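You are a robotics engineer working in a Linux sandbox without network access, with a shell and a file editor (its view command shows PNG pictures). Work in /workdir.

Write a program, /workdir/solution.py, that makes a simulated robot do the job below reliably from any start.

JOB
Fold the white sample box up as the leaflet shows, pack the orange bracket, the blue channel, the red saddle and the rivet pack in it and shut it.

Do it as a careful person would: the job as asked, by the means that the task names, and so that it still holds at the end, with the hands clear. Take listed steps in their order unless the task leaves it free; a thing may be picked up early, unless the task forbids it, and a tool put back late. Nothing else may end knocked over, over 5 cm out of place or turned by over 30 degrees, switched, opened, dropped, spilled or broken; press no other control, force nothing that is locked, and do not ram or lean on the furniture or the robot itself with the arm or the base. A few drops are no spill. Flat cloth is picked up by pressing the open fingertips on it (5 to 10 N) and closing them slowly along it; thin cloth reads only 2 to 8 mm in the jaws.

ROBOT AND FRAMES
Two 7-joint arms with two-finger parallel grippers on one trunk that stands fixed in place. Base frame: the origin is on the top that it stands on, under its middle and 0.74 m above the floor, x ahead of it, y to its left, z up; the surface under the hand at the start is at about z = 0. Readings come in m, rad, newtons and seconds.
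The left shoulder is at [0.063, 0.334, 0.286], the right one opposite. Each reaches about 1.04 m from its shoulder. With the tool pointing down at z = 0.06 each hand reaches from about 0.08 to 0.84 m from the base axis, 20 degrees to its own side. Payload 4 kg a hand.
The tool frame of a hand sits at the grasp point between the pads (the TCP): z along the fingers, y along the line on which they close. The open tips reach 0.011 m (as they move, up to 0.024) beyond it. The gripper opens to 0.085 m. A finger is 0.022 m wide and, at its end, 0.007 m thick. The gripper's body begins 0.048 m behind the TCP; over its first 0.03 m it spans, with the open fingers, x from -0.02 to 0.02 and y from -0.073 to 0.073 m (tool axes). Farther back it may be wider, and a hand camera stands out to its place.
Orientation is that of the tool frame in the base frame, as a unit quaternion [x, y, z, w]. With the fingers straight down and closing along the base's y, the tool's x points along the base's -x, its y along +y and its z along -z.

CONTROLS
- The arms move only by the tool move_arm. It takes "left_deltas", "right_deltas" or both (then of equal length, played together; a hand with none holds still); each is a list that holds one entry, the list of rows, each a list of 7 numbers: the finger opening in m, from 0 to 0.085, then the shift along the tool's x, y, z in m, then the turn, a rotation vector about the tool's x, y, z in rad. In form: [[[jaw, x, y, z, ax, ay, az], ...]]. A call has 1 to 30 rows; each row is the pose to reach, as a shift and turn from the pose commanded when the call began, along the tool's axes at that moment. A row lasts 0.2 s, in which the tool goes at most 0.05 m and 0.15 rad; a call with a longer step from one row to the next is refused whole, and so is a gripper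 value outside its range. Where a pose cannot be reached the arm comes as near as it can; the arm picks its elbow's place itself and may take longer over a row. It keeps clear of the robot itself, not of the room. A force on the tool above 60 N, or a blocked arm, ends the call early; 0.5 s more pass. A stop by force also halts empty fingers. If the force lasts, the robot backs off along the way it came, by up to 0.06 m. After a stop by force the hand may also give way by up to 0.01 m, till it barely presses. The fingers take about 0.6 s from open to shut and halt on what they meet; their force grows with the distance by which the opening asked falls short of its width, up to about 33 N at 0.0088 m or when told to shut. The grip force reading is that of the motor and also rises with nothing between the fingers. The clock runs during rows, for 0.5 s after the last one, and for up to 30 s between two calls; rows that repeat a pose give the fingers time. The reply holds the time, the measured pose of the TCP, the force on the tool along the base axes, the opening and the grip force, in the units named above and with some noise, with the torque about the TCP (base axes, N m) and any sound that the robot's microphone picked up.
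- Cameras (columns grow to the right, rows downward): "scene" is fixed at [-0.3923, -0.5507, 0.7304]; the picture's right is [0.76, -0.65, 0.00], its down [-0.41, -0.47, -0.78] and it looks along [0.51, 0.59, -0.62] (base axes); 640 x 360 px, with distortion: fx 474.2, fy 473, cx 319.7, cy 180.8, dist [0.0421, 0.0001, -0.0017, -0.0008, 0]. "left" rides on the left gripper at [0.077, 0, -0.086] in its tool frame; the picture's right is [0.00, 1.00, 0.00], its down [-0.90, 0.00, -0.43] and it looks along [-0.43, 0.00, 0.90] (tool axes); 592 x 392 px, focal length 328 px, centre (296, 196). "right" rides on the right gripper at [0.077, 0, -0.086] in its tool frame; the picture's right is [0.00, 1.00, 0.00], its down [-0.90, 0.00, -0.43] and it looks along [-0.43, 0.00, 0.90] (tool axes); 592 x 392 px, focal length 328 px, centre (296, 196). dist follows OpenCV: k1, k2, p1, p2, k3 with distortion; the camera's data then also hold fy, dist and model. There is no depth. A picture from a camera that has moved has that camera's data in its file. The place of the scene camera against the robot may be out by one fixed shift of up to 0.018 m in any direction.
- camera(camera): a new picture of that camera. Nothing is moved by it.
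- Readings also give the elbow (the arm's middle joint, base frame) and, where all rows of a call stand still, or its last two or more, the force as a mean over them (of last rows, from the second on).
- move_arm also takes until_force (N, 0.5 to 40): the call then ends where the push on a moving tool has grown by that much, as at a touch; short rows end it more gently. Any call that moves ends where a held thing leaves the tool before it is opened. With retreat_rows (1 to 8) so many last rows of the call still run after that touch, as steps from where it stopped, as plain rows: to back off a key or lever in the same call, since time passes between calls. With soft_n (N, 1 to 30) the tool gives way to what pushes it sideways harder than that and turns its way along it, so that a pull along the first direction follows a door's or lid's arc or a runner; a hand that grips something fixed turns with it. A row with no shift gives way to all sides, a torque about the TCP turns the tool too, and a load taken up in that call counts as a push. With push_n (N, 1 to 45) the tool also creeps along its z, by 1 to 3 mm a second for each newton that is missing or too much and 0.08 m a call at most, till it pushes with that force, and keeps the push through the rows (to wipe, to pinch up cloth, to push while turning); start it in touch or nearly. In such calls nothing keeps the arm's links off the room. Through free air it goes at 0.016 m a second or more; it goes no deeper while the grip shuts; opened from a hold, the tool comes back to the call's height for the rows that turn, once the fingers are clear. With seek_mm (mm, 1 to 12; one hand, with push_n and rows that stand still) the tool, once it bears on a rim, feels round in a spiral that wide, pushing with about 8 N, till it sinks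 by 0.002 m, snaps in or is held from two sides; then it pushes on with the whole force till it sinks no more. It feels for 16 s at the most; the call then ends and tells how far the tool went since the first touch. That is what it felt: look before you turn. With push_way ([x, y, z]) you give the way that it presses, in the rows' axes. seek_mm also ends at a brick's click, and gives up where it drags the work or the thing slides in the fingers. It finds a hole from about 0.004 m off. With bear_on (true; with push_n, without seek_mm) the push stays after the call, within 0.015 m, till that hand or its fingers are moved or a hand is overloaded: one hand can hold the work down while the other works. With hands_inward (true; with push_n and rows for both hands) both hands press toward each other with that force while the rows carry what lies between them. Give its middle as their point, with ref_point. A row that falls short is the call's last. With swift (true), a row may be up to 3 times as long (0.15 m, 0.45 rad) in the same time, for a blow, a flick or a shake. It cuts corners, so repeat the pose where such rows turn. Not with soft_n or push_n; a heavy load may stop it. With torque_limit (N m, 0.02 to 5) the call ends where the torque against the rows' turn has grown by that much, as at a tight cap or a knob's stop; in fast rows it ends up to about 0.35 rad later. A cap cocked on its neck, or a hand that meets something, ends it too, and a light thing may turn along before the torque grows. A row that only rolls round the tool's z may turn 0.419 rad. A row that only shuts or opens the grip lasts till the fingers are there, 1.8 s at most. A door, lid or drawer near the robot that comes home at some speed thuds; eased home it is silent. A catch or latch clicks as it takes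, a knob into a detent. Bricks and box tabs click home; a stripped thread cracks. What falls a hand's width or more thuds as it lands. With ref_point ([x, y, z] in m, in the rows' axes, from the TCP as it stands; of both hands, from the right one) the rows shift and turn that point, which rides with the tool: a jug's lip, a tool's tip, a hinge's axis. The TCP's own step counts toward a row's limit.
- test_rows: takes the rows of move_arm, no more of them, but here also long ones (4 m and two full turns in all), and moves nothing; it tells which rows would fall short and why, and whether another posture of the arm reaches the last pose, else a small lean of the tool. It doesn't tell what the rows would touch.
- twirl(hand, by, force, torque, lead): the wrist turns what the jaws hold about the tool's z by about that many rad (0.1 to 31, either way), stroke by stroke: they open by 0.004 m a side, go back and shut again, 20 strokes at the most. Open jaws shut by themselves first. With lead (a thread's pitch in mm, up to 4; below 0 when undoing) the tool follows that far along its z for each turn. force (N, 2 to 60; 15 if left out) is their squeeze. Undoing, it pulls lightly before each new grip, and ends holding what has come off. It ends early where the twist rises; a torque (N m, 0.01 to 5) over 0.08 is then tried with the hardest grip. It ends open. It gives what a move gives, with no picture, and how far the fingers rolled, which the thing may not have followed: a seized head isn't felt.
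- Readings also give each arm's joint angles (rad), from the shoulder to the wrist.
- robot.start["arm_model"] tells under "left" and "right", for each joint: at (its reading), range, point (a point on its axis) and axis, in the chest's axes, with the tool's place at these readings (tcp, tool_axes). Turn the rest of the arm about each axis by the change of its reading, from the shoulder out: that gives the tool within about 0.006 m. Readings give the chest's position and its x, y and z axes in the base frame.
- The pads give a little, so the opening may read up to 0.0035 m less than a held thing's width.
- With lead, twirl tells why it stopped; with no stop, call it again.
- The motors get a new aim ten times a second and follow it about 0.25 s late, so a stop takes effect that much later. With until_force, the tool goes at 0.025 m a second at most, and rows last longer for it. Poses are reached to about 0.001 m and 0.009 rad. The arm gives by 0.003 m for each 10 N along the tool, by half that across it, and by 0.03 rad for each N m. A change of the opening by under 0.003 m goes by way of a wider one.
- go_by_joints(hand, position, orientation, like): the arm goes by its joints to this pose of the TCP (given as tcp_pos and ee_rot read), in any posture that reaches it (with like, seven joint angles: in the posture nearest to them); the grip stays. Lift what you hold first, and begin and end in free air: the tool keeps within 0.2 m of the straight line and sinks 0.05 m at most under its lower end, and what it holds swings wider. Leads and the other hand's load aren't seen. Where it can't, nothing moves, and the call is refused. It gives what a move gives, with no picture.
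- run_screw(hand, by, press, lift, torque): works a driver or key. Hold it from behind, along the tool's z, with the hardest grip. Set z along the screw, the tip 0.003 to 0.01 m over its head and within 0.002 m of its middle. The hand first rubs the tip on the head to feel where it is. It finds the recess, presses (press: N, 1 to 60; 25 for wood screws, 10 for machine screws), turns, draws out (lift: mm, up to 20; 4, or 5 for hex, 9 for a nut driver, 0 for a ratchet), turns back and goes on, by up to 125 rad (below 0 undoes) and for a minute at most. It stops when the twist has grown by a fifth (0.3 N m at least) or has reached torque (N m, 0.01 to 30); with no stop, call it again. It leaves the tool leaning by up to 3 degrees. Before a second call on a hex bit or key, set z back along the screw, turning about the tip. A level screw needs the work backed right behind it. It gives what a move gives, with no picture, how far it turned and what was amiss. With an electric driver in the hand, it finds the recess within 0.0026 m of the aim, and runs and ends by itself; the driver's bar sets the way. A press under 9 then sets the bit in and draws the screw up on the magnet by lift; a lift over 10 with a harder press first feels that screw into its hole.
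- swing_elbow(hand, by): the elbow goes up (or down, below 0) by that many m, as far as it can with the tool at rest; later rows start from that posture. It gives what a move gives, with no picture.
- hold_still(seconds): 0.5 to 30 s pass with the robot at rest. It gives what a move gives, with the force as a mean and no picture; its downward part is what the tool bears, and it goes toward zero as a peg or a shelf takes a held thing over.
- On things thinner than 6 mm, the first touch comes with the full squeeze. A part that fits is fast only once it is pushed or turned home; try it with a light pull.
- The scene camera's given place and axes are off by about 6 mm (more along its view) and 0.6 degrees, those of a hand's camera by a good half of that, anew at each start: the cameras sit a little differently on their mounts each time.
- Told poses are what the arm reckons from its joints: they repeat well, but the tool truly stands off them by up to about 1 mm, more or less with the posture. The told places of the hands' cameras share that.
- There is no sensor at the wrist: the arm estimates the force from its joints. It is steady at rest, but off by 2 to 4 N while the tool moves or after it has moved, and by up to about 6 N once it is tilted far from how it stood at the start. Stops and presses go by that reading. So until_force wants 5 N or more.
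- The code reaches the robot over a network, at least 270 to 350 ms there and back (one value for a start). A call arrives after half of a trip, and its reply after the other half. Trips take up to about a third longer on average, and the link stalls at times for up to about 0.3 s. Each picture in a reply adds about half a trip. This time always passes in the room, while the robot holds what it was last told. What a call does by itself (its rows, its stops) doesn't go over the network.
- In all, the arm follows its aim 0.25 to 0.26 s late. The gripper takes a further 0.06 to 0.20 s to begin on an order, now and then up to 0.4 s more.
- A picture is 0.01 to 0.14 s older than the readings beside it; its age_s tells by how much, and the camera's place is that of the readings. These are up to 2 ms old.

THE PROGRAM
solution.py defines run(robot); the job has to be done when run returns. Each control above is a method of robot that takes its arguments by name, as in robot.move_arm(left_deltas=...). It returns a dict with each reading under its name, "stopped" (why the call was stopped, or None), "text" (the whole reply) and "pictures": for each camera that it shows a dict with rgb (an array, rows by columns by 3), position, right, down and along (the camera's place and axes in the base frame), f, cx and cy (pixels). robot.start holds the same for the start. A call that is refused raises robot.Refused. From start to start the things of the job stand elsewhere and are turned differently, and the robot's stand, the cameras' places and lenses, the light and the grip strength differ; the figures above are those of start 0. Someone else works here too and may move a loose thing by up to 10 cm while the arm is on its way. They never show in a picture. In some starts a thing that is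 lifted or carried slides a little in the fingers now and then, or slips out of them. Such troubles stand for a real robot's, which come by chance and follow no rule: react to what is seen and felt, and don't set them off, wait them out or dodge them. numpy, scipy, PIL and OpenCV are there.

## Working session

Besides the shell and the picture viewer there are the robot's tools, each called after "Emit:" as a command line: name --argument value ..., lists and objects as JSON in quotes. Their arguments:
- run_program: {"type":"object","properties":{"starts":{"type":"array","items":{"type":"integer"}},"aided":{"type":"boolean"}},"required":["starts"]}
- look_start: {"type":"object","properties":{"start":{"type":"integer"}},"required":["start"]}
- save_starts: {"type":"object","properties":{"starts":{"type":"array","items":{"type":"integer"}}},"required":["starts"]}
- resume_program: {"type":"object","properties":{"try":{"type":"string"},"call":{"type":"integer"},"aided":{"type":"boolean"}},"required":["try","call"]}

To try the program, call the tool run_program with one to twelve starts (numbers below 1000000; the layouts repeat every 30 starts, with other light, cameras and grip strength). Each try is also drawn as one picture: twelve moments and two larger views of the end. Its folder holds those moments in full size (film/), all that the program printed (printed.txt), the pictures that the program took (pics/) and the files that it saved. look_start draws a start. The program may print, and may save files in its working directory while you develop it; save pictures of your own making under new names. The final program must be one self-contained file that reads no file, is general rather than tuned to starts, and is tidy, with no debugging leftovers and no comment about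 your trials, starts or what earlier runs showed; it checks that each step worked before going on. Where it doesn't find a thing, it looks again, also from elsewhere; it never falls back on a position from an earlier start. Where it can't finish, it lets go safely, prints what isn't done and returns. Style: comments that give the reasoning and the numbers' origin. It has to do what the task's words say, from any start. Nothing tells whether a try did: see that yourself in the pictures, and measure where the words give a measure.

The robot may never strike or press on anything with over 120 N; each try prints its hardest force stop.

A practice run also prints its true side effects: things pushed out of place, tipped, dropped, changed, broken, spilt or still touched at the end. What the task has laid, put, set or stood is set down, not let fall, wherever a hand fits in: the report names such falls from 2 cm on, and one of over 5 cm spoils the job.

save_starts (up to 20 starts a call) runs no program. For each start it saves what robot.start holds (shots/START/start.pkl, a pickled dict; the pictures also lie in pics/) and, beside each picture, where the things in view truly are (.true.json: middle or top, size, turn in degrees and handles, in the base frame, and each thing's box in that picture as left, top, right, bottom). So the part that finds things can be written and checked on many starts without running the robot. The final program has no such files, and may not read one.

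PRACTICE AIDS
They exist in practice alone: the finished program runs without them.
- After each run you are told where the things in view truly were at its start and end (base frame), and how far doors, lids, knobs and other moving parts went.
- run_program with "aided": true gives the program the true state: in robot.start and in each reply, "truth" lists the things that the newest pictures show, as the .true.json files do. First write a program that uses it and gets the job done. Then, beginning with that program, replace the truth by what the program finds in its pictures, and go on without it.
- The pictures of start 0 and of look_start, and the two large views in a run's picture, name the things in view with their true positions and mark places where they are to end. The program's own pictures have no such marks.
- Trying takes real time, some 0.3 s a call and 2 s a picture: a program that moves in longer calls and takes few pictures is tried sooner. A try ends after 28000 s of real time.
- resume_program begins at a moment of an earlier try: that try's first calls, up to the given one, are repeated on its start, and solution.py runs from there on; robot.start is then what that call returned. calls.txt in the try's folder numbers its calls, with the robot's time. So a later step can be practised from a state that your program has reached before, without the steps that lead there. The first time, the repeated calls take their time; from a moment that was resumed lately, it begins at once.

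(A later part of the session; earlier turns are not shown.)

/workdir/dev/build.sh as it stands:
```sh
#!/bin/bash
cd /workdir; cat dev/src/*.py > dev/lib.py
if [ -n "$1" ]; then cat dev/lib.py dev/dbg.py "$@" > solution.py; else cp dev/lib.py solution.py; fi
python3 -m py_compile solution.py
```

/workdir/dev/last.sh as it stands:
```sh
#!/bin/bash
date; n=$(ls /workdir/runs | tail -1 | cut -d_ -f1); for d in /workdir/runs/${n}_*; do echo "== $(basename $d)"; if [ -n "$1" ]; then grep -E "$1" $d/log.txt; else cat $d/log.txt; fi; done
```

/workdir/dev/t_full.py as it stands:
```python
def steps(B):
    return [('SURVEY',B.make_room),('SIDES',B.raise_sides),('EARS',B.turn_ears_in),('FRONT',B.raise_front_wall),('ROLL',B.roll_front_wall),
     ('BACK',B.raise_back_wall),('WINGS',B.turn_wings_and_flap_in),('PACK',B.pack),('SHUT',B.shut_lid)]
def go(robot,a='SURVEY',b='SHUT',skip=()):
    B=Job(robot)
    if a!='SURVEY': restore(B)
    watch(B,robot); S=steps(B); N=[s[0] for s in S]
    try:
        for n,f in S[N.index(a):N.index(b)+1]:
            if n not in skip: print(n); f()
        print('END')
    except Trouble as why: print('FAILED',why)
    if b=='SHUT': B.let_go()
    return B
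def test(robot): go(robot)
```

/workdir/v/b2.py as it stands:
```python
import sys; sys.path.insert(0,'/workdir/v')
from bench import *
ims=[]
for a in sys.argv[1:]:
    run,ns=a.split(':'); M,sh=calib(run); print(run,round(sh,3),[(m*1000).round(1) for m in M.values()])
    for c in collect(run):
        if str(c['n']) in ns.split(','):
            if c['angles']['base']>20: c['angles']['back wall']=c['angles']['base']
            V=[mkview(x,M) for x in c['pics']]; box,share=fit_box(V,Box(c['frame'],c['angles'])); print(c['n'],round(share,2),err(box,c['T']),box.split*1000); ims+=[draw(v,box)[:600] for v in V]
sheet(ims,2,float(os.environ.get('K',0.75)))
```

```bash
cd /workdir && dev/last.sh | cut -c1-220
```

```text
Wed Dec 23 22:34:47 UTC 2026
== 065_start3
WINGS
#282 t830 box 228,-61,90 s0.86 tilt45 e+0.2+0.9+0.1 FW=90/0 WT=90/86 IW=90/0 BW=46/45 LS=90/89 RS=90/89 LB=90/88 LF=90/0 RB=90/85 RF=90/0
#293 t861 box 228,-62,90 s0.86 tilt45 e+0.1+0.8-0.3 LW=88/90
#297 t872 box 228,-63,90 s0.81 tilt45 e-0.8+0.7-0.3 FW=90/89 IW=90/93
#308 t903 box 228,-63,90 s0.83 tilt45 e-1.4+0.4+0.1 RW=92/91
#312 t920 box 229,-60,90 s0.93 tilt45 e+0.9-0.4+0.6 RF=90/90
#322 t943 box 231,-62,91 s0.90 tilt45 e+1.3-0.3+0.3 FL=38/39
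#325 t952 box 230,-61,91 s0.85 tilt45 e+2.0+0.7+0.2
#329 t959 box 229,-65,91 s0.86 tilt1 e-2.9+1.5-0.1
SHUT
#332 t965 box 230,-62,91 s0.85 tilt1 e+0.4+0.2-0.1
#340 t978 box 249,-61,90 s0.75 tilt1 e+0.0+0.3-0.2
   plan l ease 0.58 w2 h1
#345 t992 box 249,-59,90 s0.87 tilt1 e+1.6+0.6+0.1
  (349) swung BW=91 LID=50 FL=30 LW=90 RW=91 [-2.0, -0.0, 2.0] l e[0.0,-0.4,0.5] F[1,0,2] r e[-1.2,-0.5,4.2] F[-3,-1,13]
  (353) 60 BW=91 LID=59 FL=30 LW=90 RW=91 [-3.0, -0.0, 2.0] l e[-0.5,-0.3,1.5] F[-1,0,2] r e[-0.1,-0.3,0.1] F[0,-2,-1]
  (356) bent BW=88 LID=62 FL=88 LW=90 RW=91 [-2.0, -0.0, 2.0] l e[1.1,0.0,0.9] F[2,0,3] r e[-0.9,0.0,1.2] F[-4,0,6]
  (359) 82 BW=91 LID=79 FL=110 LW=90 RW=91 [-2.0, -0.0, 1.0] l e[0.0,-0.1,6.0] F[4,1,14] r e[-1.0,-0.2,0.9] F[-5,-1,5]
  (362) off BW=90 LID=86 FL=93 LW=90 RW=91 [-3.0, -0.0, 2.0] l e[-0.6,-0.3,1.1] F[-1,1,2] r e[-0.6,0.3,0.6] F[1,-2,-2]
  (365) 90 BW=89 LID=93 FL=87 LW=90 RW=91 [-4.0, -0.0, 2.0] l e[-0.6,0.1,1.6] F[-1,2,4] r e[-0.6,0.1,0.2] F[1,-1,-1]
#375 t1045 box 246,-63,90 s0.82 tilt1 e+0.4+3.3-0.2 BW=88/89 LID=92/94 FL=90/86 RB=90/89
END
```

View /workdir/runs/065_start3/film.png

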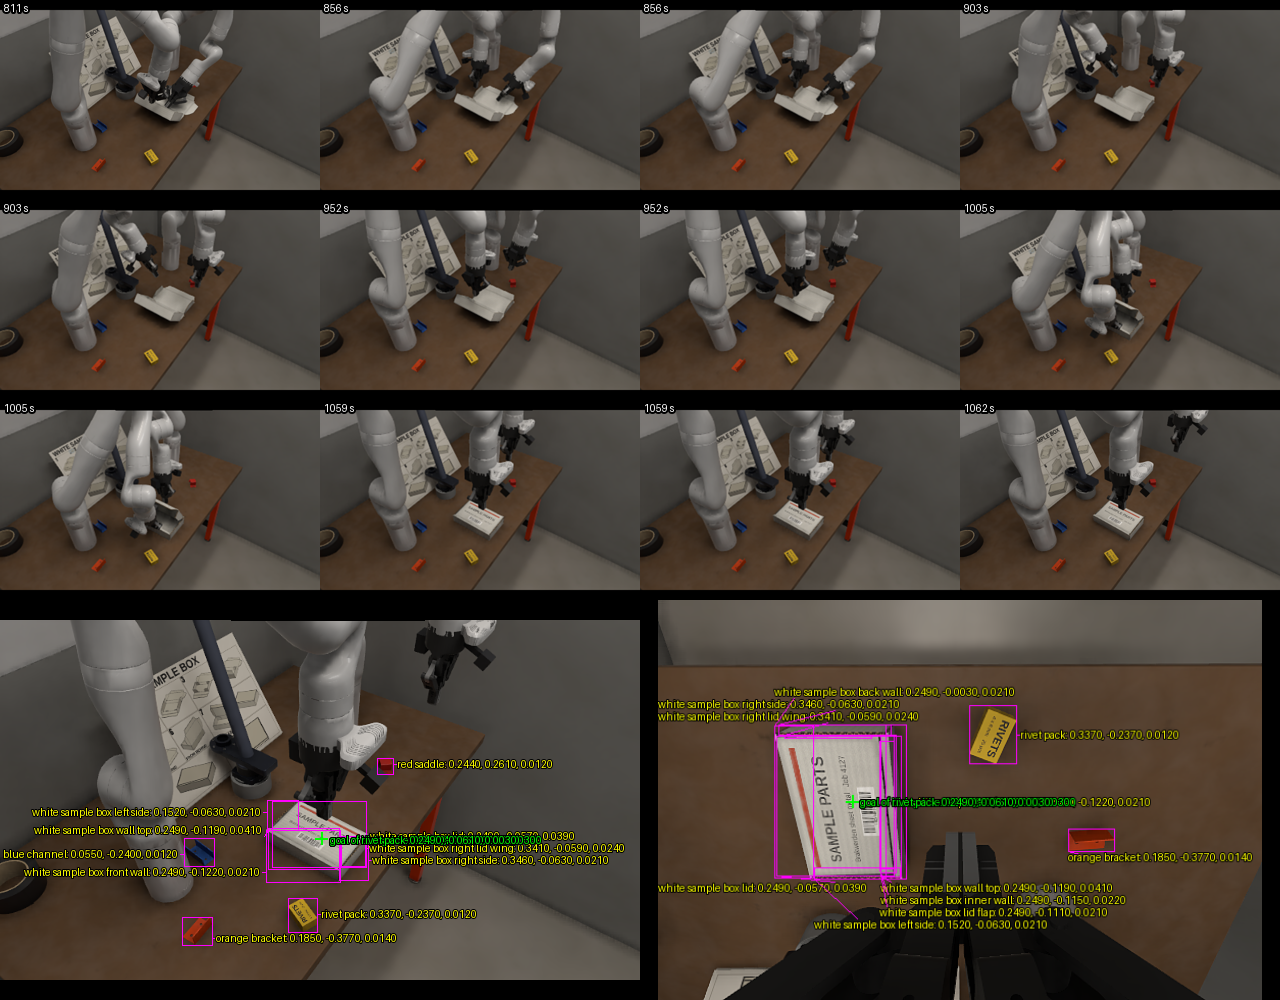

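```bash
cd /workdir; dev/build.sh dev/t_full.py; cat runs/065_start3/log2.txt | head -12; cat dev/fake.py | head -40
```

```text
#286 t841 r n5 e[3.9, -0.1, -0.4] F[5.8, 1.7, 0.5] other F[-2.7, -6.8, 25.2] split[ 0.5 -0.3]
#287 t844 r n9 e[-0.2, 0.3, -0.3] F[-1.4, 0.9, 0.5] other F[-2.5, -6.7, 25.1] split[ 0.5 -0.3]
#289 t856 r n45 e[0.1, 0.2, 0.2] F[-1.0, -0.2, 0.0] other F[-2.4, -5.9, 25.0] split[ 0.5 -0.3]
#301 t882 l n5 e[5.6, -0.0, 1.4] F[9.9, 1.8, -0.8] other F[-3.1, -8.3, 24.6] split[0.1 0. ]
#302 t886 l n9 e[0.0, 0.4, -0.3] F[-0.6, -0.0, -1.2] other F[-2.9, -7.8, 24.1] split[0.1 0. ]
#304 t898 l n45 e[-0.1, 0.1, -0.1] F[-0.4, 0.5, -0.9] other F[-1.8, -7.8, 24.0] split[0.1 0. ]
#316 t931 l n5 e[6.2, 0.1, -0.4] F[15.1, -1.9, 2.0] other F[-9.6, -4.4, 29.7] split[-0.4 -0.3]
#317 t933 l n8 e[-0.4, 0.6, 0.4] F[-0.5, 1.0, -0.1] other F[-11.0, -4.2, 29.7] split[-0.4 -0.3]
#318 t938 l n14 e[-0.0, 0.2, 0.2] F[-1.4, 0.2, -0.7] other F[-10.6, -4.0, 29.7] split[-0.4 -0.3]
#326 t956 r n10 e[-0.5, -0.1, 0.0] F[0.1, -1.0, 0.3] other F[0.5, 0.4, -0.4] split[-0.8  0.7]
#349 t1006 l n17 e[0.0, -0.4, 0.5] F[0.8, 0.4, 2.3] other F[-3.3, -1.2, 13.2] split[ 0.2 -0.3]
#352 t1010 r n2 e[-0.2, -0.6, 0.2] F[1.0, -1.4, 0.0] other F[0.1, 0.4, 1.2] split[-0.2  0.3]
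import pickle,sys,os,builtins
class Fake:
    def __init__(s,n=3): s.start=pickle.load(open(f'/workdir/shots/{n}/start.pkl','rb'))
def load(path='/workdir/solution.py'):
    os.chdir('/tmp'); ns={}; exec(compile(open(path).read(),path,'exec'),ns); ns['print']=builtins.print; return ns
```

Emit:
run_program --starts '[0,1,2,5,6,9,12,13,15,19,21,28]' --aided true

```text
start 0: the program ran to its end; ended at 1381 s after 482 calls; force stops 0; side effects: none; picture: runs/066_start0/film.png
truly, at the start (base frame, m): white sample box middle [0.117, -0.159, 0.002], turned -102.0 degrees; orange bracket middle [0.004, 0.17, 0.014], turned 27.0 degrees; white sample box inside top [0.118, -0.159, 0.003], turned -102.0 degrees; blue channel middle [0.179, 0.088, 0.012], turned -112.0 degrees; red saddle middle [0.191, -0.323, 0.012], turned 115.0 degrees; rivet pack middle [0.395, 0.046, 0.012], turned -180.0 degrees; leaflet middle [0.485, -0.218, 0.133], turned -98.0 degrees; white sample box lid flap middle [0.334, -0.204, 0.002], turned to 0.0 degrees (shut 90.0, open 0.0); white sample box left lid wing middle [0.29, -0.086, 0.002], turned to 0.0 degrees (shut 90.0, open 0.0); white sample box right lid wing middle [0.247, -0.294, 0.002], turned to 0.0 degrees (shut 90.0, open 0.0); white sample box lid middle [0.266, -0.19, 0.002], turned to -0.0 degrees (shut 90.0, open 0.0); white sample box left back ear middle [0.217, -0.061, 0.002], turned to 0.0 degrees (shut 90.0, open 0.0); white sample box back wall middle [0.194, -0.175, 0.002], turned to -0.0 degrees (shut 90.0, open 0.0); white sample box left side middle [0.14, -0.045, 0.002], turned to 0.0 degrees (shut 90.0, open 0.0); duct tape middle [0.54, 0.37, 0.024], turned -90.0 degrees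; white sample box right side middle [0.093, -0.273, 0.002], turned to 0.0 degrees (shut 90.0, open 0.0)
truly, at the end (base frame, m): white sample box middle [0.23, -0.06, 0.002], turned 0.0 degrees; orange bracket middle [0.17, -0.058, 0.017], turned 90.0 degrees; white sample box inside top [0.23, -0.058, 0.003], turned 0.0 degrees; blue channel middle [0.252, -0.056, 0.015], turned -91.0 degrees; red saddle middle [0.294, -0.057, 0.015], turned 180.0 degrees; rivet pack middle [0.211, -0.056, 0.015], turned -90.0 degrees; white sample box lid flap middle [0.23, 0.11, 0.116], turned to 38.7 degrees (shut 90.0, open 0.0); leaflet middle [0.485, -0.219, 0.133], turned -99.0 degrees; white sample box right lid wing middle [0.322, 0.06, 0.077], turned to 90.5 degrees (shut 90.0, open 0.0); white sample box right front ear middle [0.302, -0.116, 0.021], turned to 89.5 degrees (shut 90.0, open 0.0); white sample box lid middle [0.23, 0.068, 0.065], turned to 0.0 degrees (shut 90.0, open 0.0); white sample box wall top middle [0.23, -0.116, 0.041], turned to 88.0 degrees (shut 90.0, open 0.0); white sample box right side middle [0.327, -0.06, 0.021], turned to 89.3 degrees (shut 90.0, open 0.0); white sample box front wall middle [0.23, -0.119, 0.021], turned to 89.2 degrees (shut 90.0, open 0.0); white sample box inner wall middle [0.23, -0.112, 0.022], turned to 91.0 degrees (shut 90.0, open 0.0); white sample box left lid wing middle [0.139, 0.06, 0.077], turned to 91.9 degrees (shut 90.0, open 0.0)
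truly, parts that move: white sample box lid flap turns from 90 (shut) to 0 (open) degrees: 0 at the start, 0 to 38.7 on the way, 38.7 at the end; white sample box left lid wing turns from 90 (shut) to 0 (open) degrees: 0 at the start, -0.2 to 161.8 on the way, 91.9 at the end; white sample box right lid wing turns from 90 (shut) to 0 (open) degrees: 0 at the start, 0 to 159.4 on the way, 90.5 at the end; white sample box lid turns from 90 (shut) to 0 (open) degrees: -0 at the start, -0.1 to 1 on the way, 0 at the end; white sample box left back ear turns from 90 (shut) to 0 (open) degrees: 0 at the start, -37.7 to 156.9 on the way, 88.5 at the end; white sample box back wall turns from 90 (shut) to 0 (open) degrees: -0 at the start, -0.7 to 90.6 on the way, 42.6 at the end; white sample box left side turns from 90 (shut) to 0 (open) degrees: 0 at the start, 0 to 148.9 on the way, 88.9 at the end; white sample box right side turns from 90 (shut) to 0 (open) degrees: 0 at the start, 0 to 147.5 on the way, 89.3 at the end

start 1: the program ran to its end; ended at 1210 s after 414 calls; force stops 0; side effects: none; picture: runs/066_start1/film.png
truly, at the start (base frame, m): white sample box middle [0.209, -0.003, 0.002], turned 103.0 degrees; orange bracket middle [0.211, -0.195, 0.014], turned 158.0 degrees; white sample box inside top [0.208, -0.003, 0.003], turned 103.0 degrees; blue channel middle [0.173, -0.286, 0.012], turned 67.0 degrees; red saddle middle [0.079, 0.242, 0.012], turned 128.0 degrees; rivet pack middle [0.002, -0.183, 0.012], turned -165.0 degrees; white sample box inner wall middle [0.33, 0.025, 0.002], turned to 0.0 degrees (shut 90.0, open 0.0); white sample box wall top middle [0.309, 0.02, 0.002], turned to -0.0 degrees (shut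 90.0, open 0.0); white sample box front wall middle [0.286, 0.015, 0.002], turned to -0.0 degrees (shut 90.0, open 0.0); white sample box left front ear middle [0.313, -0.098, 0.002], turned to 0.0 degrees (shut 90.0, open 0.0); white sample box right front ear middle [0.262, 0.128, 0.002], turned to 0.0 degrees (shut 90.0, open 0.0); white sample box left side middle [0.235, -0.116, 0.002], turned to 0.0 degrees (shut 90.0, open 0.0); white sample box right side middle [0.184, 0.111, 0.002], turned to 0.0 degrees (shut 90.0, open 0.0); white sample box back wall middle [0.133, -0.02, 0.002], turned to -0.0 degrees (shut 90.0, open 0.0); white sample box left back ear middle [0.159, -0.133, 0.002], turned to 0.0 degrees (shut 90.0, open 0.0); white sample box right back ear middle [0.108, 0.093, 0.002], turned to 0.0 degrees (shut 90.0, open 0.0)
truly, at the end (base frame, m): white sample box middle [0.233, -0.044, 0.043], turned 1.0 degrees; orange bracket middle [0.244, -0.349, 0.014], turned 157.0 degrees; blue channel middle [0.173, -0.286, 0.012], turned 67.0 degrees; red saddle middle [0.181, 0.292, 0.012], turned 128.0 degrees; rivet pack middle [0.277, -0.252, 0.012], turned -96.0 degrees; white sample box wall top middle [0.233, -0.057, 0.11], turned to 87.0 degrees (shut 90.0, open 0.0); white sample box front wall middle [0.233, -0.073, 0.098], turned to 89.2 degrees (shut 90.0, open 0.0); white sample box right side middle [0.329, -0.029, 0.057], turned to 90.2 degrees (shut 90.0, open 0.0); white sample box right lid wing middle [0.323, 0.095, 0.016], turned to 91.1 degrees (shut 90.0, open 0.0); white sample box lid flap middle [0.23, 0.157, 0.012], turned to 43.7 degrees (shut 90.0, open 0.0); white sample box lid middle [0.231, 0.092, 0.002], turned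 to 0.0 degrees (shut 90.0, open 0.0); white sample box right back ear middle [0.306, 0.011, 0.018], turned to 90.2 degrees (shut 90.0, open 0.0); white sample box left side middle [0.136, -0.031, 0.057], turned to 90.2 degrees (shut 90.0, open 0.0); white sample box back wall middle [0.232, 0.018, 0.002], turned to 44.0 degrees (shut 90.0, open 0.0); white sample box left lid wing middle [0.139, 0.093, 0.016], turned to 90.9 degrees (shut 90.0, open 0.0); white sample box left back ear middle [0.158, 0.009, 0.017], turned to 88.3 degrees (shut 90.0, open 0.0)
truly, parts that move: white sample box inner wall turns from 90 (shut) to 0 (open) degrees: 0 at the start, 0 to 133.2 on the way, 91.9 at the end; white sample box wall top turns from 90 (shut) to 0 (open) degrees: -0 at the start, -0 to 89.9 on the way, 87 at the end; white sample box front wall turns from 90 (shut) to 0 (open) degrees: -0 at the start, -0 to 90.9 on the way, 89.2 at the end; white sample box left front ear turns from 90 (shut) to 0 (open) degrees: 0 at the start, -35.5 to 149.7 on the way, 89.5 at the end; white sample box right front ear turns from 90 (shut) to 0 (open) degrees: 0 at the start, -39.4 to 156 on the way, 89.5 at the end; white sample box left side turns from 90 (shut) to 0 (open) degrees: 0 at the start, -0.1 to 148 on the way, 90.2 at the end; white sample box right side turns from 90 (shut) to 0 (open) degrees: 0 at the start, 0 to 148.7 on the way, 90.2 at the end; white sample box back wall turns from 90 (shut) to 0 (open) degrees: -0 at the start, -0.8 to 90.6 on the way, 44 at the end

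start 2: the program ran to its end; ended at 137 s after 45 calls; force stops 0; side effects: none; picture: runs/066_start2/film.png
truly, at the start (base frame, m): white sample box middle [0.146, 0.003, 0.002], turned -99.0 degrees; orange bracket middle [0.21, 0.19, 0.014], turned -136.0 degrees; white sample box inside top [0.147, 0.003, 0.003], turned -99.0 degrees; blue channel middle [0.113, 0.235, 0.012], turned 169.0 degrees; red saddle middle [0.057, -0.198, 0.012], turned 125.0 degrees; rivet pack middle [0.313, 0.19, 0.012], turned 73.0 degrees; leaflet middle [0.497, 0.099, 0.133], turned -93.0 degrees; duct tape middle [0.54, 0.47, 0.024], turned -90.0 degrees; white sample box lid flap middle [0.364, -0.032, 0.002], turned to 0.0 degrees (shut 90.0, open 0.0); white sample box lid middle [0.296, -0.021, 0.002], turned to -0.0 degrees (shut 90.0, open 0.0); white sample box left lid wing middle [0.315, 0.084, 0.002], turned to 0.0 degrees (shut 90.0, open 0.0); white sample box right lid wing middle [0.282, -0.126, 0.002], turned to 0.0 degrees (shut 90.0, open 0.0); white sample box back wall middle [0.224, -0.009, 0.002], turned to -0.0 degrees (shut 90.0, open 0.0); white sample box left back ear middle [0.241, 0.105, 0.002], turned to 0.0 degrees (shut 90.0, open 0.0); white sample box right back ear middle [0.204, -0.123, 0.002], turned to 0.0 degrees (shut 90.0, open 0.0); white sample box left side middle [0.164, 0.118, 0.002], turned to 0.0 degrees (shut 90.0, open 0.0)
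truly, at the end (base frame, m): white sample box middle [0.146, 0.003, 0.002], turned -99.0 degrees; orange bracket middle [0.21, 0.19, 0.014], turned -136.0 degrees; white sample box inside top [0.147, 0.003, 0.003], turned -99.0 degrees; blue channel middle [0.113, 0.235, 0.012], turned 169.0 degrees; red saddle middle [0.18, -0.286, 0.012], turned 124.0 degrees; rivet pack middle [0.313, 0.19, 0.012], turned 73.0 degrees; leaflet middle [0.497, 0.099, 0.133], turned -93.0 degrees; white sample box right lid wing middle [0.282, -0.126, 0.002], turned to 0.0 degrees (shut 90.0, open 0.0); white sample box left lid wing middle [0.315, 0.084, 0.002], turned to 0.0 degrees (shut 90.0, open 0.0); white sample box left back ear middle [0.241, 0.105, 0.002], turned to 0.0 degrees (shut 90.0, open 0.0); white sample box lid flap middle [0.364, -0.032, 0.002], turned to 0.0 degrees (shut 90.0, open 0.0); white sample box right back ear middle [0.204, -0.123, 0.002], turned to 0.0 degrees (shut 90.0, open 0.0); white sample box lid middle [0.296, -0.021, 0.002], turned to -0.0 degrees (shut 90.0, open 0.0); white sample box left side middle [0.164, 0.118, 0.002], turned to 0.0 degrees (shut 90.0, open 0.0); white sample box back wall middle [0.224, -0.009, 0.002], turned to -0.0 degrees (shut 90.0, open 0.0); white sample box right side middle [0.127, -0.111, 0.002], turned to 0.0 degrees (shut 90.0, open 0.0)
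truly, parts that move: white sample box lid flap turns from 90 (shut) to 0 (open) degrees: 0 at the start, 0 to 0 on the way, 0 at the end; white sample box lid turns from 90 (shut) to 0 (open) degrees: -0 at the start, -0 to -0 on the way, -0 at the end; white sample box left lid wing turns from 90 (shut) to 0 (open) degrees: 0 at the start, 0 to 0 on the way, 0 at the end; white sample box right lid wing turns from 90 (shut) to 0 (open) degrees: 0 at the start, 0 to 0 on the way, 0 at the end; white sample box back wall turns from 90 (shut) to 0 (open) degrees: -0 at the start, -0 to -0 on the way, -0 at the end; white sample box left back ear turns from 90 (shut) to 0 (open) degrees: 0 at the start, 0 to 0 on the way, 0 at the end; white sample box right back ear turns from 90 (shut) to 0 (open) degrees: 0 at the start, 0 to 0 on the way, 0 at the end; white sample box left side turns from 90 (shut) to 0 (open) degrees: 0 at the start, 0 to 0 on the way, 0 at the end

start 5: the program ran to its end; ended at 1560 s after 606 calls; force stops 0; side effects: none; picture: runs/066_start5/film.png
truly, at the start (base frame, m): white sample box middle [0.127, -0.004, 0.002], turned -95.0 degrees; orange bracket middle [0.004, 0.186, 0.014], turned 41.0 degrees; white sample box inside top [0.129, -0.004, 0.003], turned -95.0 degrees; blue channel middle [0.308, 0.236, 0.012], turned 104.0 degrees; red saddle middle [0.158, -0.336, 0.012], turned -159.0 degrees; duct tape middle [0.54, 0.47, 0.024], turned -90.0 degrees; leaflet middle [0.481, 0.03, 0.133], turned -89.0 degrees; white sample box lid flap middle [0.348, -0.022, 0.002], turned to 0.0 degrees (shut 90.0, open 0.0); white sample box right lid wing middle [0.273, -0.122, 0.002], turned to 0.0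 degrees (shut 90.0, open 0.0); white sample box lid middle [0.279, -0.016, 0.002], turned to -0.0 degrees (shut 90.0, open 0.0); white sample box left lid wing middle [0.29, 0.089, 0.002], turned to 0.0 degrees (shut 90.0, open 0.0); white sample box back wall middle [0.206, -0.01, 0.002], turned to -0.0 degrees (shut 90.0, open 0.0); white sample box right back ear middle [0.196, -0.126, 0.002], turned to 0.0 degrees (shut 90.0, open 0.0); white sample box left back ear middle [0.215, 0.105, 0.002], turned to 0.0 degrees (shut 90.0, open 0.0); white sample box right side middle [0.118, -0.12, 0.002], turned to 0.0 degrees (shut 90.0, open 0.0)
truly, at the end (base frame, m): white sample box middle [0.23, -0.059, 0.002], turned 0.0 degrees; white sample box inside top [0.23, -0.057, 0.003], turned 0.0 degrees; white sample box right front ear middle [0.302, -0.115, 0.021], turned to 89.5 degrees (shut 90.0, open 0.0); leaflet middle [0.481, 0.03, 0.133], turned -89.0 degrees; white sample box wall top middle [0.23, -0.115, 0.041], turned to 85.8 degrees (shut 90.0, open 0.0); white sample box right lid wing middle [0.322, -0.054, 0.026], turned to 89.4 degrees (shut 90.0, open 0.0); white sample box right side middle [0.327, -0.059, 0.021], turned to 89.3 degrees (shut 90.0, open 0.0); white sample box front wall middle [0.23, -0.118, 0.021], turned to 89.2 degrees (shut 90.0, open 0.0); white sample box lid flap middle [0.23, -0.107, 0.024], turned to 85.3 degrees (shut 90.0, open 0.0); white sample box inner wall middle [0.23, -0.111, 0.022], turned to 93.1 degrees (shut 90.0, open 0.0); white sample box lid middle [0.23, -0.052, 0.04], turned to 93.9 degrees (shut 90.0, open 0.0); white sample box right back ear middle [0.304, -0.003, 0.021], turned to 89.2 degrees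 (shut 90.0, open 0.0); white sample box back wall middle [0.23, 0.001, 0.021], turned to 86.8 degrees (shut 90.0, open 0.0); white sample box left side middle [0.133, -0.059, 0.021], turned to 89.1 degrees (shut 90.0, open 0.0); duct tape middle [0.54, 0.47, 0.024], turned -90.0 degrees
truly, parts that move: white sample box lid flap turns from 90 (shut) to 0 (open) degrees: 0 at the start, 0 to 103.3 on the way, 85.3 at the end; white sample box right lid wing turns from 90 (shut) to 0 (open) degrees: 0 at the start, 0 to 158 on the way, 89.4 at the end; white sample box lid turns from 90 (shut) to 0 (open) degrees: -0 at the start, -0.1 to 93.9 on the way, 93.9 at the end; white sample box left lid wing turns from 90 (shut) to 0 (open) degrees: 0 at the start, -0.1 to 157.1 on the way, 88.6 at the end; white sample box back wall turns from 90 (shut) to 0 (open) degrees: -0 at the start, -0.6 to 90.7 on the way, 86.8 at the end; white sample box right back ear turns from 90 (shut) to 0 (open) degrees: 0 at the start, -37.1 to 157.3 on the way, 89.2 at the end; white sample box left back ear turns from 90 (shut) to 0 (open) degrees: 0 at the start, -38.4 to 151.3 on the way, 89.2 at the end; white sample box right side turns from 90 (shut) to 0 (open) degrees: 0 at the start, -0.1 to 148.2 on the way, 89.3 at the end

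start 6: the program ran to its end; ended at 1306 s after 479 calls; force stops 0; side effects: none; picture: runs/066_start6/film.png
truly, at the start (base frame, m): white sample box middle [0.122, -0.163, 0.002], turned -105.0 degrees; orange bracket middle [0.21, 0.118, 0.014], turned -96.0 degrees; white sample box inside top [0.124, -0.163, 0.003], turned -105.0 degrees; blue channel middle [0.415, 0.136, 0.012], turned -120.0 degrees; red saddle middle [0.178, -0.413, 0.012], turned -113.0 degrees; rivet pack middle [0.294, 0.077, 0.012], turned 83.0 degrees; leaflet middle [0.484, -0.18, 0.133], turned -97.0 degrees; white sample box left lid wing middle [0.299, -0.1, 0.002], turned to 0.0 degrees (shut 90.0, open 0.0); white sample box left back ear middle [0.227, -0.071, 0.002], turned to 0.0 degrees (shut 90.0, open 0.0); white sample box right lid wing middle [0.244, -0.305, 0.002], turned to 0.0 degrees (shut 90.0, open 0.0); white sample box lid flap middle [0.336, -0.22, 0.002], turned to 0.0 degrees (shut 90.0, open 0.0); white sample box lid middle [0.269, -0.202, 0.002], turned to -0.0 degrees (shut 90.0, open 0.0); duct tape middle [0.54, 0.37, 0.024], turned -90.0 degrees; white sample box left side middle [0.152, -0.05, 0.002], turned to 0.0 degrees (shut 90.0, open 0.0); white sample box right back ear middle [0.167, -0.295, 0.002], turned to 0.0 degrees (shut 90.0, open 0.0); white sample box back wall middle [0.198, -0.183, 0.002], turned to -0.0 degrees (shut 90.0, open 0.0)
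truly, at the end (base frame, m): white sample box middle [0.23, -0.058, 0.002], turned 0.0 degrees; orange bracket middle [0.168, -0.055, 0.017], turned 92.0 degrees; white sample box inside top [0.23, -0.057, 0.003], turned 0.0 degrees; blue channel middle [0.253, -0.057, 0.015], turned 89.0 degrees; red saddle middle [0.292, -0.056, 0.015], turned 0.0 degrees; rivet pack middle [0.211, -0.057, 0.015], turned 90.0 degrees; white sample box lid flap middle [0.23, 0.11, 0.117], turned to 40.2 degrees (shut 90.0, open 0.0); leaflet middle [0.484, -0.18, 0.133], turned -97.0 degrees; white sample box right lid wing middle [0.322, 0.061, 0.077], turned to 90.9 degrees (shut 90.0, open 0.0); white sample box right front ear middle [0.302, -0.114, 0.021], turned to 89.5 degrees (shut 90.0, open 0.0); white sample box lid middle [0.23, 0.069, 0.065], turned to 0.1 degrees (shut 90.0, open 0.0); white sample box wall top middle [0.23, -0.114, 0.041], turned to 86.9 degrees (shut 90.0, open 0.0); white sample box right side middle [0.327, -0.059, 0.021], turned to 89.0 degrees (shut 90.0, open 0.0); white sample box front wall middle [0.23, -0.118, 0.021], turned to 89.2 degrees (shut 90.0, open 0.0); white sample box inner wall middle [0.23, -0.111, 0.022], turned to 92.1 degrees (shut 90.0, open 0.0); white sample box left lid wing middle [0.138, 0.061, 0.077], turned to 89.8 degrees (shut 90.0, open 0.0)
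truly, parts that move: white sample box left lid wing turns from 90 (shut) to 0 (open) degrees: 0 at the start, 0 to 158.3 on the way, 89.8 at the end; white sample box left back ear turns from 90 (shut) to 0 (open) degrees: 0 at the start, -33.1 to 156.5 on the way, 88.1 at the end; white sample box right lid wing turns from 90 (shut) to 0 (open) degrees: 0 at the start, 0 to 160.4 on the way, 90.9 at the end; white sample box lid flap turns from 90 (shut) to 0 (open) degrees: 0 at the start, 0 to 40.3 on the way, 40.2 at the end; white sample box lid turns from 90 (shut) to 0 (open) degrees: -0 at the start, -0.1 to 0.9 on the way, 0.1 at the end; white sample box left side turns from 90 (shut) to 0 (open) degrees: 0 at the start, 0 to 147.6 on the way, 88.8 at the end; white sample box right back ear turns from 90 (shut) to 0 (open) degrees: 0 at the start, -34 to 155.2 on the way, 87.5 at the end; white sample box back wall turns from 90 (shut) to 0 (open) degrees: -0 at the start, -0.6 to 90.6 on the way, 43 at the end

start 9: the program ran to its end; ended at 1138 s after 411 calls; force stops 0; side effects: none; picture: runs/066_start9/film.png
truly, at the start (base frame, m): white sample box middle [0.224, 0.097, 0.002], turned 71.0 degrees; orange bracket middle [0.124, -0.21, 0.014], turned -9.0 degrees; white sample box inside top [0.223, 0.097, 0.003], turned 71.0 degrees; blue channel middle [0.163, -0.113, 0.012], turned 131.0 degrees; red saddle middle [0.218, 0.394, 0.012], turned 142.0 degrees; rivet pack middle [0.043, -0.095, 0.012], turned -100.0 degrees; white sample box right front ear middle [0.338, 0.181, 0.002], turned to 0.0 degrees (shut 90.0, open 0.0); white sample box inner wall middle [0.342, 0.057, 0.002], turned to -0.0 degrees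 (shut 90.0, open 0.0); white sample box left front ear middle [0.263, -0.039, 0.002], turned to 0.0 degrees (shut 90.0, open 0.0); white sample box wall top middle [0.321, 0.064, 0.002], turned to -0.0 degrees (shut 90.0, open 0.0); white sample box right side middle [0.262, 0.207, 0.002], turned to 0.0 degrees (shut 90.0, open 0.0); white sample box front wall middle [0.299, 0.071, 0.002], turned to -0.0 degrees (shut 90.0, open 0.0); white sample box left side middle [0.187, -0.013, 0.002], turned to 0.0 degrees (shut 90.0, open 0.0); white sample box right back ear middle [0.188, 0.232, 0.002], turned to 0.0 degrees (shut 90.0, open 0.0); white sample box left back ear middle [0.113, 0.013, 0.002], turned to 0.0 degrees (shut 90.0, open 0.0); white sample box back wall middle [0.15, 0.122, 0.002], turned to -0.0 degrees (shut 90.0, open 0.0)
truly, at the end (base frame, m): white sample box middle [0.23, -0.059, 0.002], turned 0.0 degrees; orange bracket middle [0.169, -0.056, 0.017], turned 89.0 degrees; white sample box inside top [0.23, -0.058, 0.003], turned 0.0 degrees; blue channel middle [0.254, -0.058, 0.015], turned -90.0 degrees; red saddle middle [0.295, -0.054, 0.015], turned 0.0 degrees; rivet pack middle [0.212, -0.055, 0.015], turned -91.0 degrees; white sample box lid flap middle [0.23, 0.109, 0.117], turned to 40.3 degrees (shut 90.0, open 0.0); white sample box right lid wing middle [0.322, 0.06, 0.077], turned to 91.0 degrees (shut 90.0, open 0.0); white sample box lid middle [0.23, 0.068, 0.065], turned to 0.1 degrees (shut 90.0, open 0.0); white sample box wall top middle [0.23, -0.115, 0.041], turned to 87.6 degrees (shut 90.0, open 0.0); white sample box right side middle [0.327, -0.059, 0.021], turned to 89.0 degrees (shut 90.0, open 0.0); white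 sample box front wall middle [0.23, -0.119, 0.021], turned to 89.2 degrees (shut 90.0, open 0.0); white sample box inner wall middle [0.23, -0.111, 0.022], turned to 91.3 degrees (shut 90.0, open 0.0); white sample box left lid wing middle [0.138, 0.06, 0.077], turned to 90.7 degrees (shut 90.0, open 0.0); white sample box right back ear middle [0.305, -0.002, 0.021], turned to 84.8 degrees (shut 90.0, open 0.0); white sample box back wall middle [0.23, 0.014, 0.015], turned to 43.1 degrees (shut 90.0, open 0.0)
truly, parts that move: white sample box right front ear turns from 90 (shut) to 0 (open) degrees: 0 at the start, -35.4 to 155.4 on the way, 89.5 at the end; white sample box inner wall turns from 90 (shut) to 0 (open) degrees: -0 at the start, -0 to 125.7 on the way, 91.3 at the end; white sample box left front ear turns from 90 (shut) to 0 (open) degrees: 0 at the start, -33.3 to 149.2 on the way, 89.5 at the end; white sample box wall top turns from 90 (shut) to 0 (open) degrees: -0 at the start, -0 to 90.1 on the way, 87.6 at the end; white sample box right side turns from 90 (shut) to 0 (open) degrees: 0 at the start, 0 to 148.2 on the way, 89 at the end; white sample box front wall turns from 90 (shut) to 0 (open) degrees: -0 at the start, -0 to 90.6 on the way, 89.2 at the end; white sample box left side turns from 90 (shut) to 0 (open) degrees: 0 at the start, -0.1 to 147.6 on the way, 88.8 at the end; white sample box right back ear turns from 90 (shut) to 0 (open) degrees: 0 at the start, -35.3 to 149.9 on the way, 84.8 at the end

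start 12: the program ran to its end; ended at 2407 s after 754 calls; force stops 0; side effects: none; picture: runs/066_start12/film.png
truly, at the start (base frame, m): white sample box middle [0.161, 0.087, 0.002], turned 112.0 degrees; orange bracket middle [0.193, -0.174, 0.014], turned -133.0 degrees; white sample box inside top [0.159, 0.087, 0.003], turned 112.0 degrees; blue channel middle [0.102, -0.129, 0.012], turned -164.0 degrees; red saddle middle [0.208, 0.344, 0.012], turned -96.0 degrees; rivet pack middle [0.028, -0.234, 0.012], turned -53.0 degrees; white sample box inner wall middle [0.276, 0.134, 0.002], turned to 0.0 degrees (shut 90.0, open 0.0); white sample box left front ear middle [0.278, 0.01, 0.002], turned to 0.0 degrees (shut 90.0, open 0.0); white sample box wall top middle [0.255, 0.125, 0.002], turned to -0.0 degrees (shut 90.0, open 0.0); white sample box right front ear middle [0.191, 0.225, 0.002], turned to 0.0 degrees (shut 90.0, open 0.0); white sample box front wall middle [0.234, 0.117, 0.002], turned to -0.0 degrees (shut 90.0, open 0.0); white sample box left side middle [0.204, -0.02, 0.002], turned to 0.0 degrees (shut 90.0, open 0.0)
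truly, at the end (base frame, m): white sample box middle [0.212, 0.0, 0.002], turned -90.0 degrees; orange bracket middle [0.216, 0.062, 0.017], turned 180.0 degrees; white sample box inside top [0.213, 0.0, 0.003], turned -90.0 degrees; blue channel middle [0.214, -0.023, 0.015], turned 179.0 degrees; red saddle middle [0.208, 0.344, 0.012], turned -96.0 degrees; rivet pack middle [0.028, -0.234, 0.012], turned -53.0 degrees; white sample box right lid wing middle [0.33, -0.093, 0.078], turned to 90.3 degrees (shut 90.0, open 0.0); white sample box left lid wing middle [0.331, 0.091, 0.078], turned to 89.7 degrees (shut 90.0, open 0.0); white sample box lid flap middle [0.379, -0.001, 0.118], turned to 41.7 degrees (shut 90.0, open 0.0); white sample box lid middle [0.338, -0.001, 0.066], turned to 0.1 degrees (shut 90.0, open 0.0); white sample box left back ear middle [0.268, 0.074, 0.021], turned to 88.8 degrees (shut 90.0, open 0.0); white sample box right back ear middle [0.266, -0.075, 0.021], turned to 92.7 degrees (shut 90.0, open 0.0); white sample box left side middle [0.212, 0.097, 0.021], turned to 88.6 degrees (shut 90.0, open 0.0); white sample box right side middle [0.211, -0.097, 0.021], turned to 89.5 degrees (shut 90.0, open 0.0); white sample box back wall middle [0.285, 0.0, 0.015], turned to 43.4 degrees (shut 90.0, open 0.0); white sample box wall top middle [0.156, 0.0, 0.041], turned to 85.2 degrees (shut 90.0, open 0.0)
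truly, parts that move: white sample box inner wall turns from 90 (shut) to 0 (open) degrees: 0 at the start, -0.8 to 125.6 on the way, 93.7 at the end; white sample box left front ear turns from 90 (shut) to 0 (open) degrees: 0 at the start, -37.9 to 156.3 on the way, 89.5 at the end; white sample box wall top turns from 90 (shut) to 0 (open) degrees: -0 at the start, -0.7 to 88 on the way, 85.2 at the end; white sample box right front ear turns from 90 (shut) to 0 (open) degrees: 0 at the start, -31.1 to 154.2 on the way, 89.5 at the end; white sample box front wall turns from 90 (shut) to 0 (open) degrees: -0 at the start, -0.2 to 90.7 on the way, 89.2 at the end; white sample box left side turns from 90 (shut) to 0 (open) degrees: 0 at the start, -0.1 to 148.8 on the way, 88.6 at the end; white sample box back wall turns from 90 (shut) to 0 (open) degrees: -0 at the start, -0.6 to 90.6 on the way, 43.4 at the end; white sample box lid turns from 90 (shut) to 0 (open) degrees: -0 at the start, -0.1 to 0.9 on the way, 0.1 at the end

start 13: the program ran to its end; ended at 1443 s after 483 calls; force stops 0; side effects: none; picture: runs/066_start13/film.png
truly, at the start (base frame, m): white sample box middle [0.126, 0.162, 0.002], turned -100.0 degrees; orange bracket middle [0.198, 0.414, 0.014], turned 155.0 degrees; white sample box inside top [0.128, 0.162, 0.003], turned -100.0 degrees; blue channel middle [0.366, 0.438, 0.012], turned 152.0 degrees; red saddle middle [0.11, -0.024, 0.012], turned -12.0 degrees; rivet pack middle [0.183, 0.541, 0.012], turned -50.0 degrees; leaflet middle [0.496, 0.138, 0.133], turned -85.0 degrees; duct tape middle [0.54, 0.67, 0.024], turned -90.0 degrees; white sample box lid flap middle [0.344, 0.123, 0.002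], turned to 0.0 degrees (shut 90.0, open 0.0); white sample box right lid wing middle [0.26, 0.031, 0.002], turned to 0.0 degrees (shut 90.0, open 0.0); white sample box lid middle [0.276, 0.136, 0.002], turned to -0.0 degrees (shut 90.0, open 0.0); white sample box right back ear middle [0.183, 0.035, 0.002], turned to 0.0 degrees (shut 90.0, open 0.0); white sample box back wall middle [0.204, 0.149, 0.002], turned to -0.0 degrees (shut 90.0, open 0.0); white sample box left lid wing middle [0.297, 0.24, 0.002], turned to 0.0 degrees (shut 90.0, open 0.0); white sample box left back ear middle [0.223, 0.263, 0.002], turned to 0.0 degrees (shut 90.0, open 0.0); white sample box right side middle [0.106, 0.048, 0.002], turned to 0.0 degrees (shut 90.0, open 0.0)
truly, at the end (base frame, m): white sample box middle [0.212, 0.001, 0.002], turned 92.0 degrees; orange bracket middle [0.198, 0.414, 0.014], turned 155.0 degrees; white sample box inside top [0.21, 0.001, 0.003], turned 92.0 degrees; blue channel middle [0.366, 0.438, 0.012], turned 152.0 degrees; red saddle middle [0.181, -0.285, 0.012], turned -11.0 degrees; rivet pack middle [0.183, 0.541, 0.012], turned -50.0 degrees; leaflet middle [0.496, 0.138, 0.133], turned -85.0 degrees; white sample box left front ear middle [0.272, -0.074, 0.025], turned to 84.8 degrees (shut 90.0, open 0.0); white sample box right front ear middle [0.266, 0.078, 0.024], turned to 88.6 degrees (shut 90.0, open 0.0); white sample box left side middle [0.214, -0.099, 0.021], turned to 78.8 degrees (shut 90.0, open 0.0); white sample box right side middle [0.209, 0.1, 0.021], turned to 82.3 degrees (shut 90.0, open 0.0); white sample box inner wall middle [0.304, 0.004, 0.033], turned to 90.0 degrees (shut 90.0, open 0.0); white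 sample box wall top middle [0.311, 0.004, 0.015], turned to 14.1 degrees (shut 90.0, open 0.0); white sample box front wall middle [0.289, 0.003, 0.008], turned to 17.6 degrees (shut 90.0, open 0.0); white sample box left back ear middle [0.158, -0.079, 0.025], turned to 88.6 degrees (shut 90.0, open 0.0); white sample box right back ear middle [0.153, 0.076, 0.024], turned to 88.3 degrees (shut 90.0, open 0.0)
truly, parts that move: white sample box lid flap turns from 90 (shut) to 0 (open) degrees: 0 at the start, 0 to 0.1 on the way, 0 at the end; white sample box right lid wing turns from 90 (shut) to 0 (open) degrees: 0 at the start, 0 to 0.2 on the way, 0.2 at the end; white sample box lid turns from 90 (shut) to 0 (open) degrees: -0 at the start, -0.3 to 0.2 on the way, -0 at the end; white sample box right back ear turns from 90 (shut) to 0 (open) degrees: 0 at the start, -34.7 to 154 on the way, 88.3 at the end; white sample box back wall turns from 90 (shut) to 0 (open) degrees: -0 at the start, -0.1 to 0.3 on the way, 0 at the end; white sample box left lid wing turns from 90 (shut) to 0 (open) degrees: 0 at the start, -0.1 to 0.2 on the way, 0.2 at the end; white sample box left back ear turns from 90 (shut) to 0 (open) degrees: 0 at the start, -34 to 156.4 on the way, 88.6 at the end; white sample box right side turns from 90 (shut) to 0 (open) degrees: 0 at the start, 0 to 148.7 on the way, 82.3 at the end

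start 15: the program ran to its end; ended at 1066 s after 373 calls; force stops 0; side effects: none; picture: runs/066_start15/film.png
truly, at the start (base frame, m): white sample box middle [0.101, -0.171, 0.002], turned 157.0 degrees; orange bracket middle [0.415, 0.139, 0.014], turned 71.0 degrees; white sample box inside top [0.101, -0.172, 0.003], turned 157.0 degrees; red saddle middle [0.176, -0.368, 0.012], turned -13.0 degrees; rivet pack middle [0.211, 0.147, 0.012], turned 24.0 degrees; leaflet middle [0.452, -0.193, 0.133], turned -76.0 degrees; duct tape middle [0.54, 0.37, 0.024], turned -90.0 degrees; white sample box inner wall middle [0.149, -0.056, 0.002], turned to 0.0 degrees (shut 90.0, open 0.0); white sample box left front ear middle [0.239, -0.142, 0.002], turned to 0.0 degrees (shut 90.0, open 0.0); white sample box wall top middle [0.141, -0.077, 0.002], turned to -0.0 degrees (shut 90.0, open 0.0)
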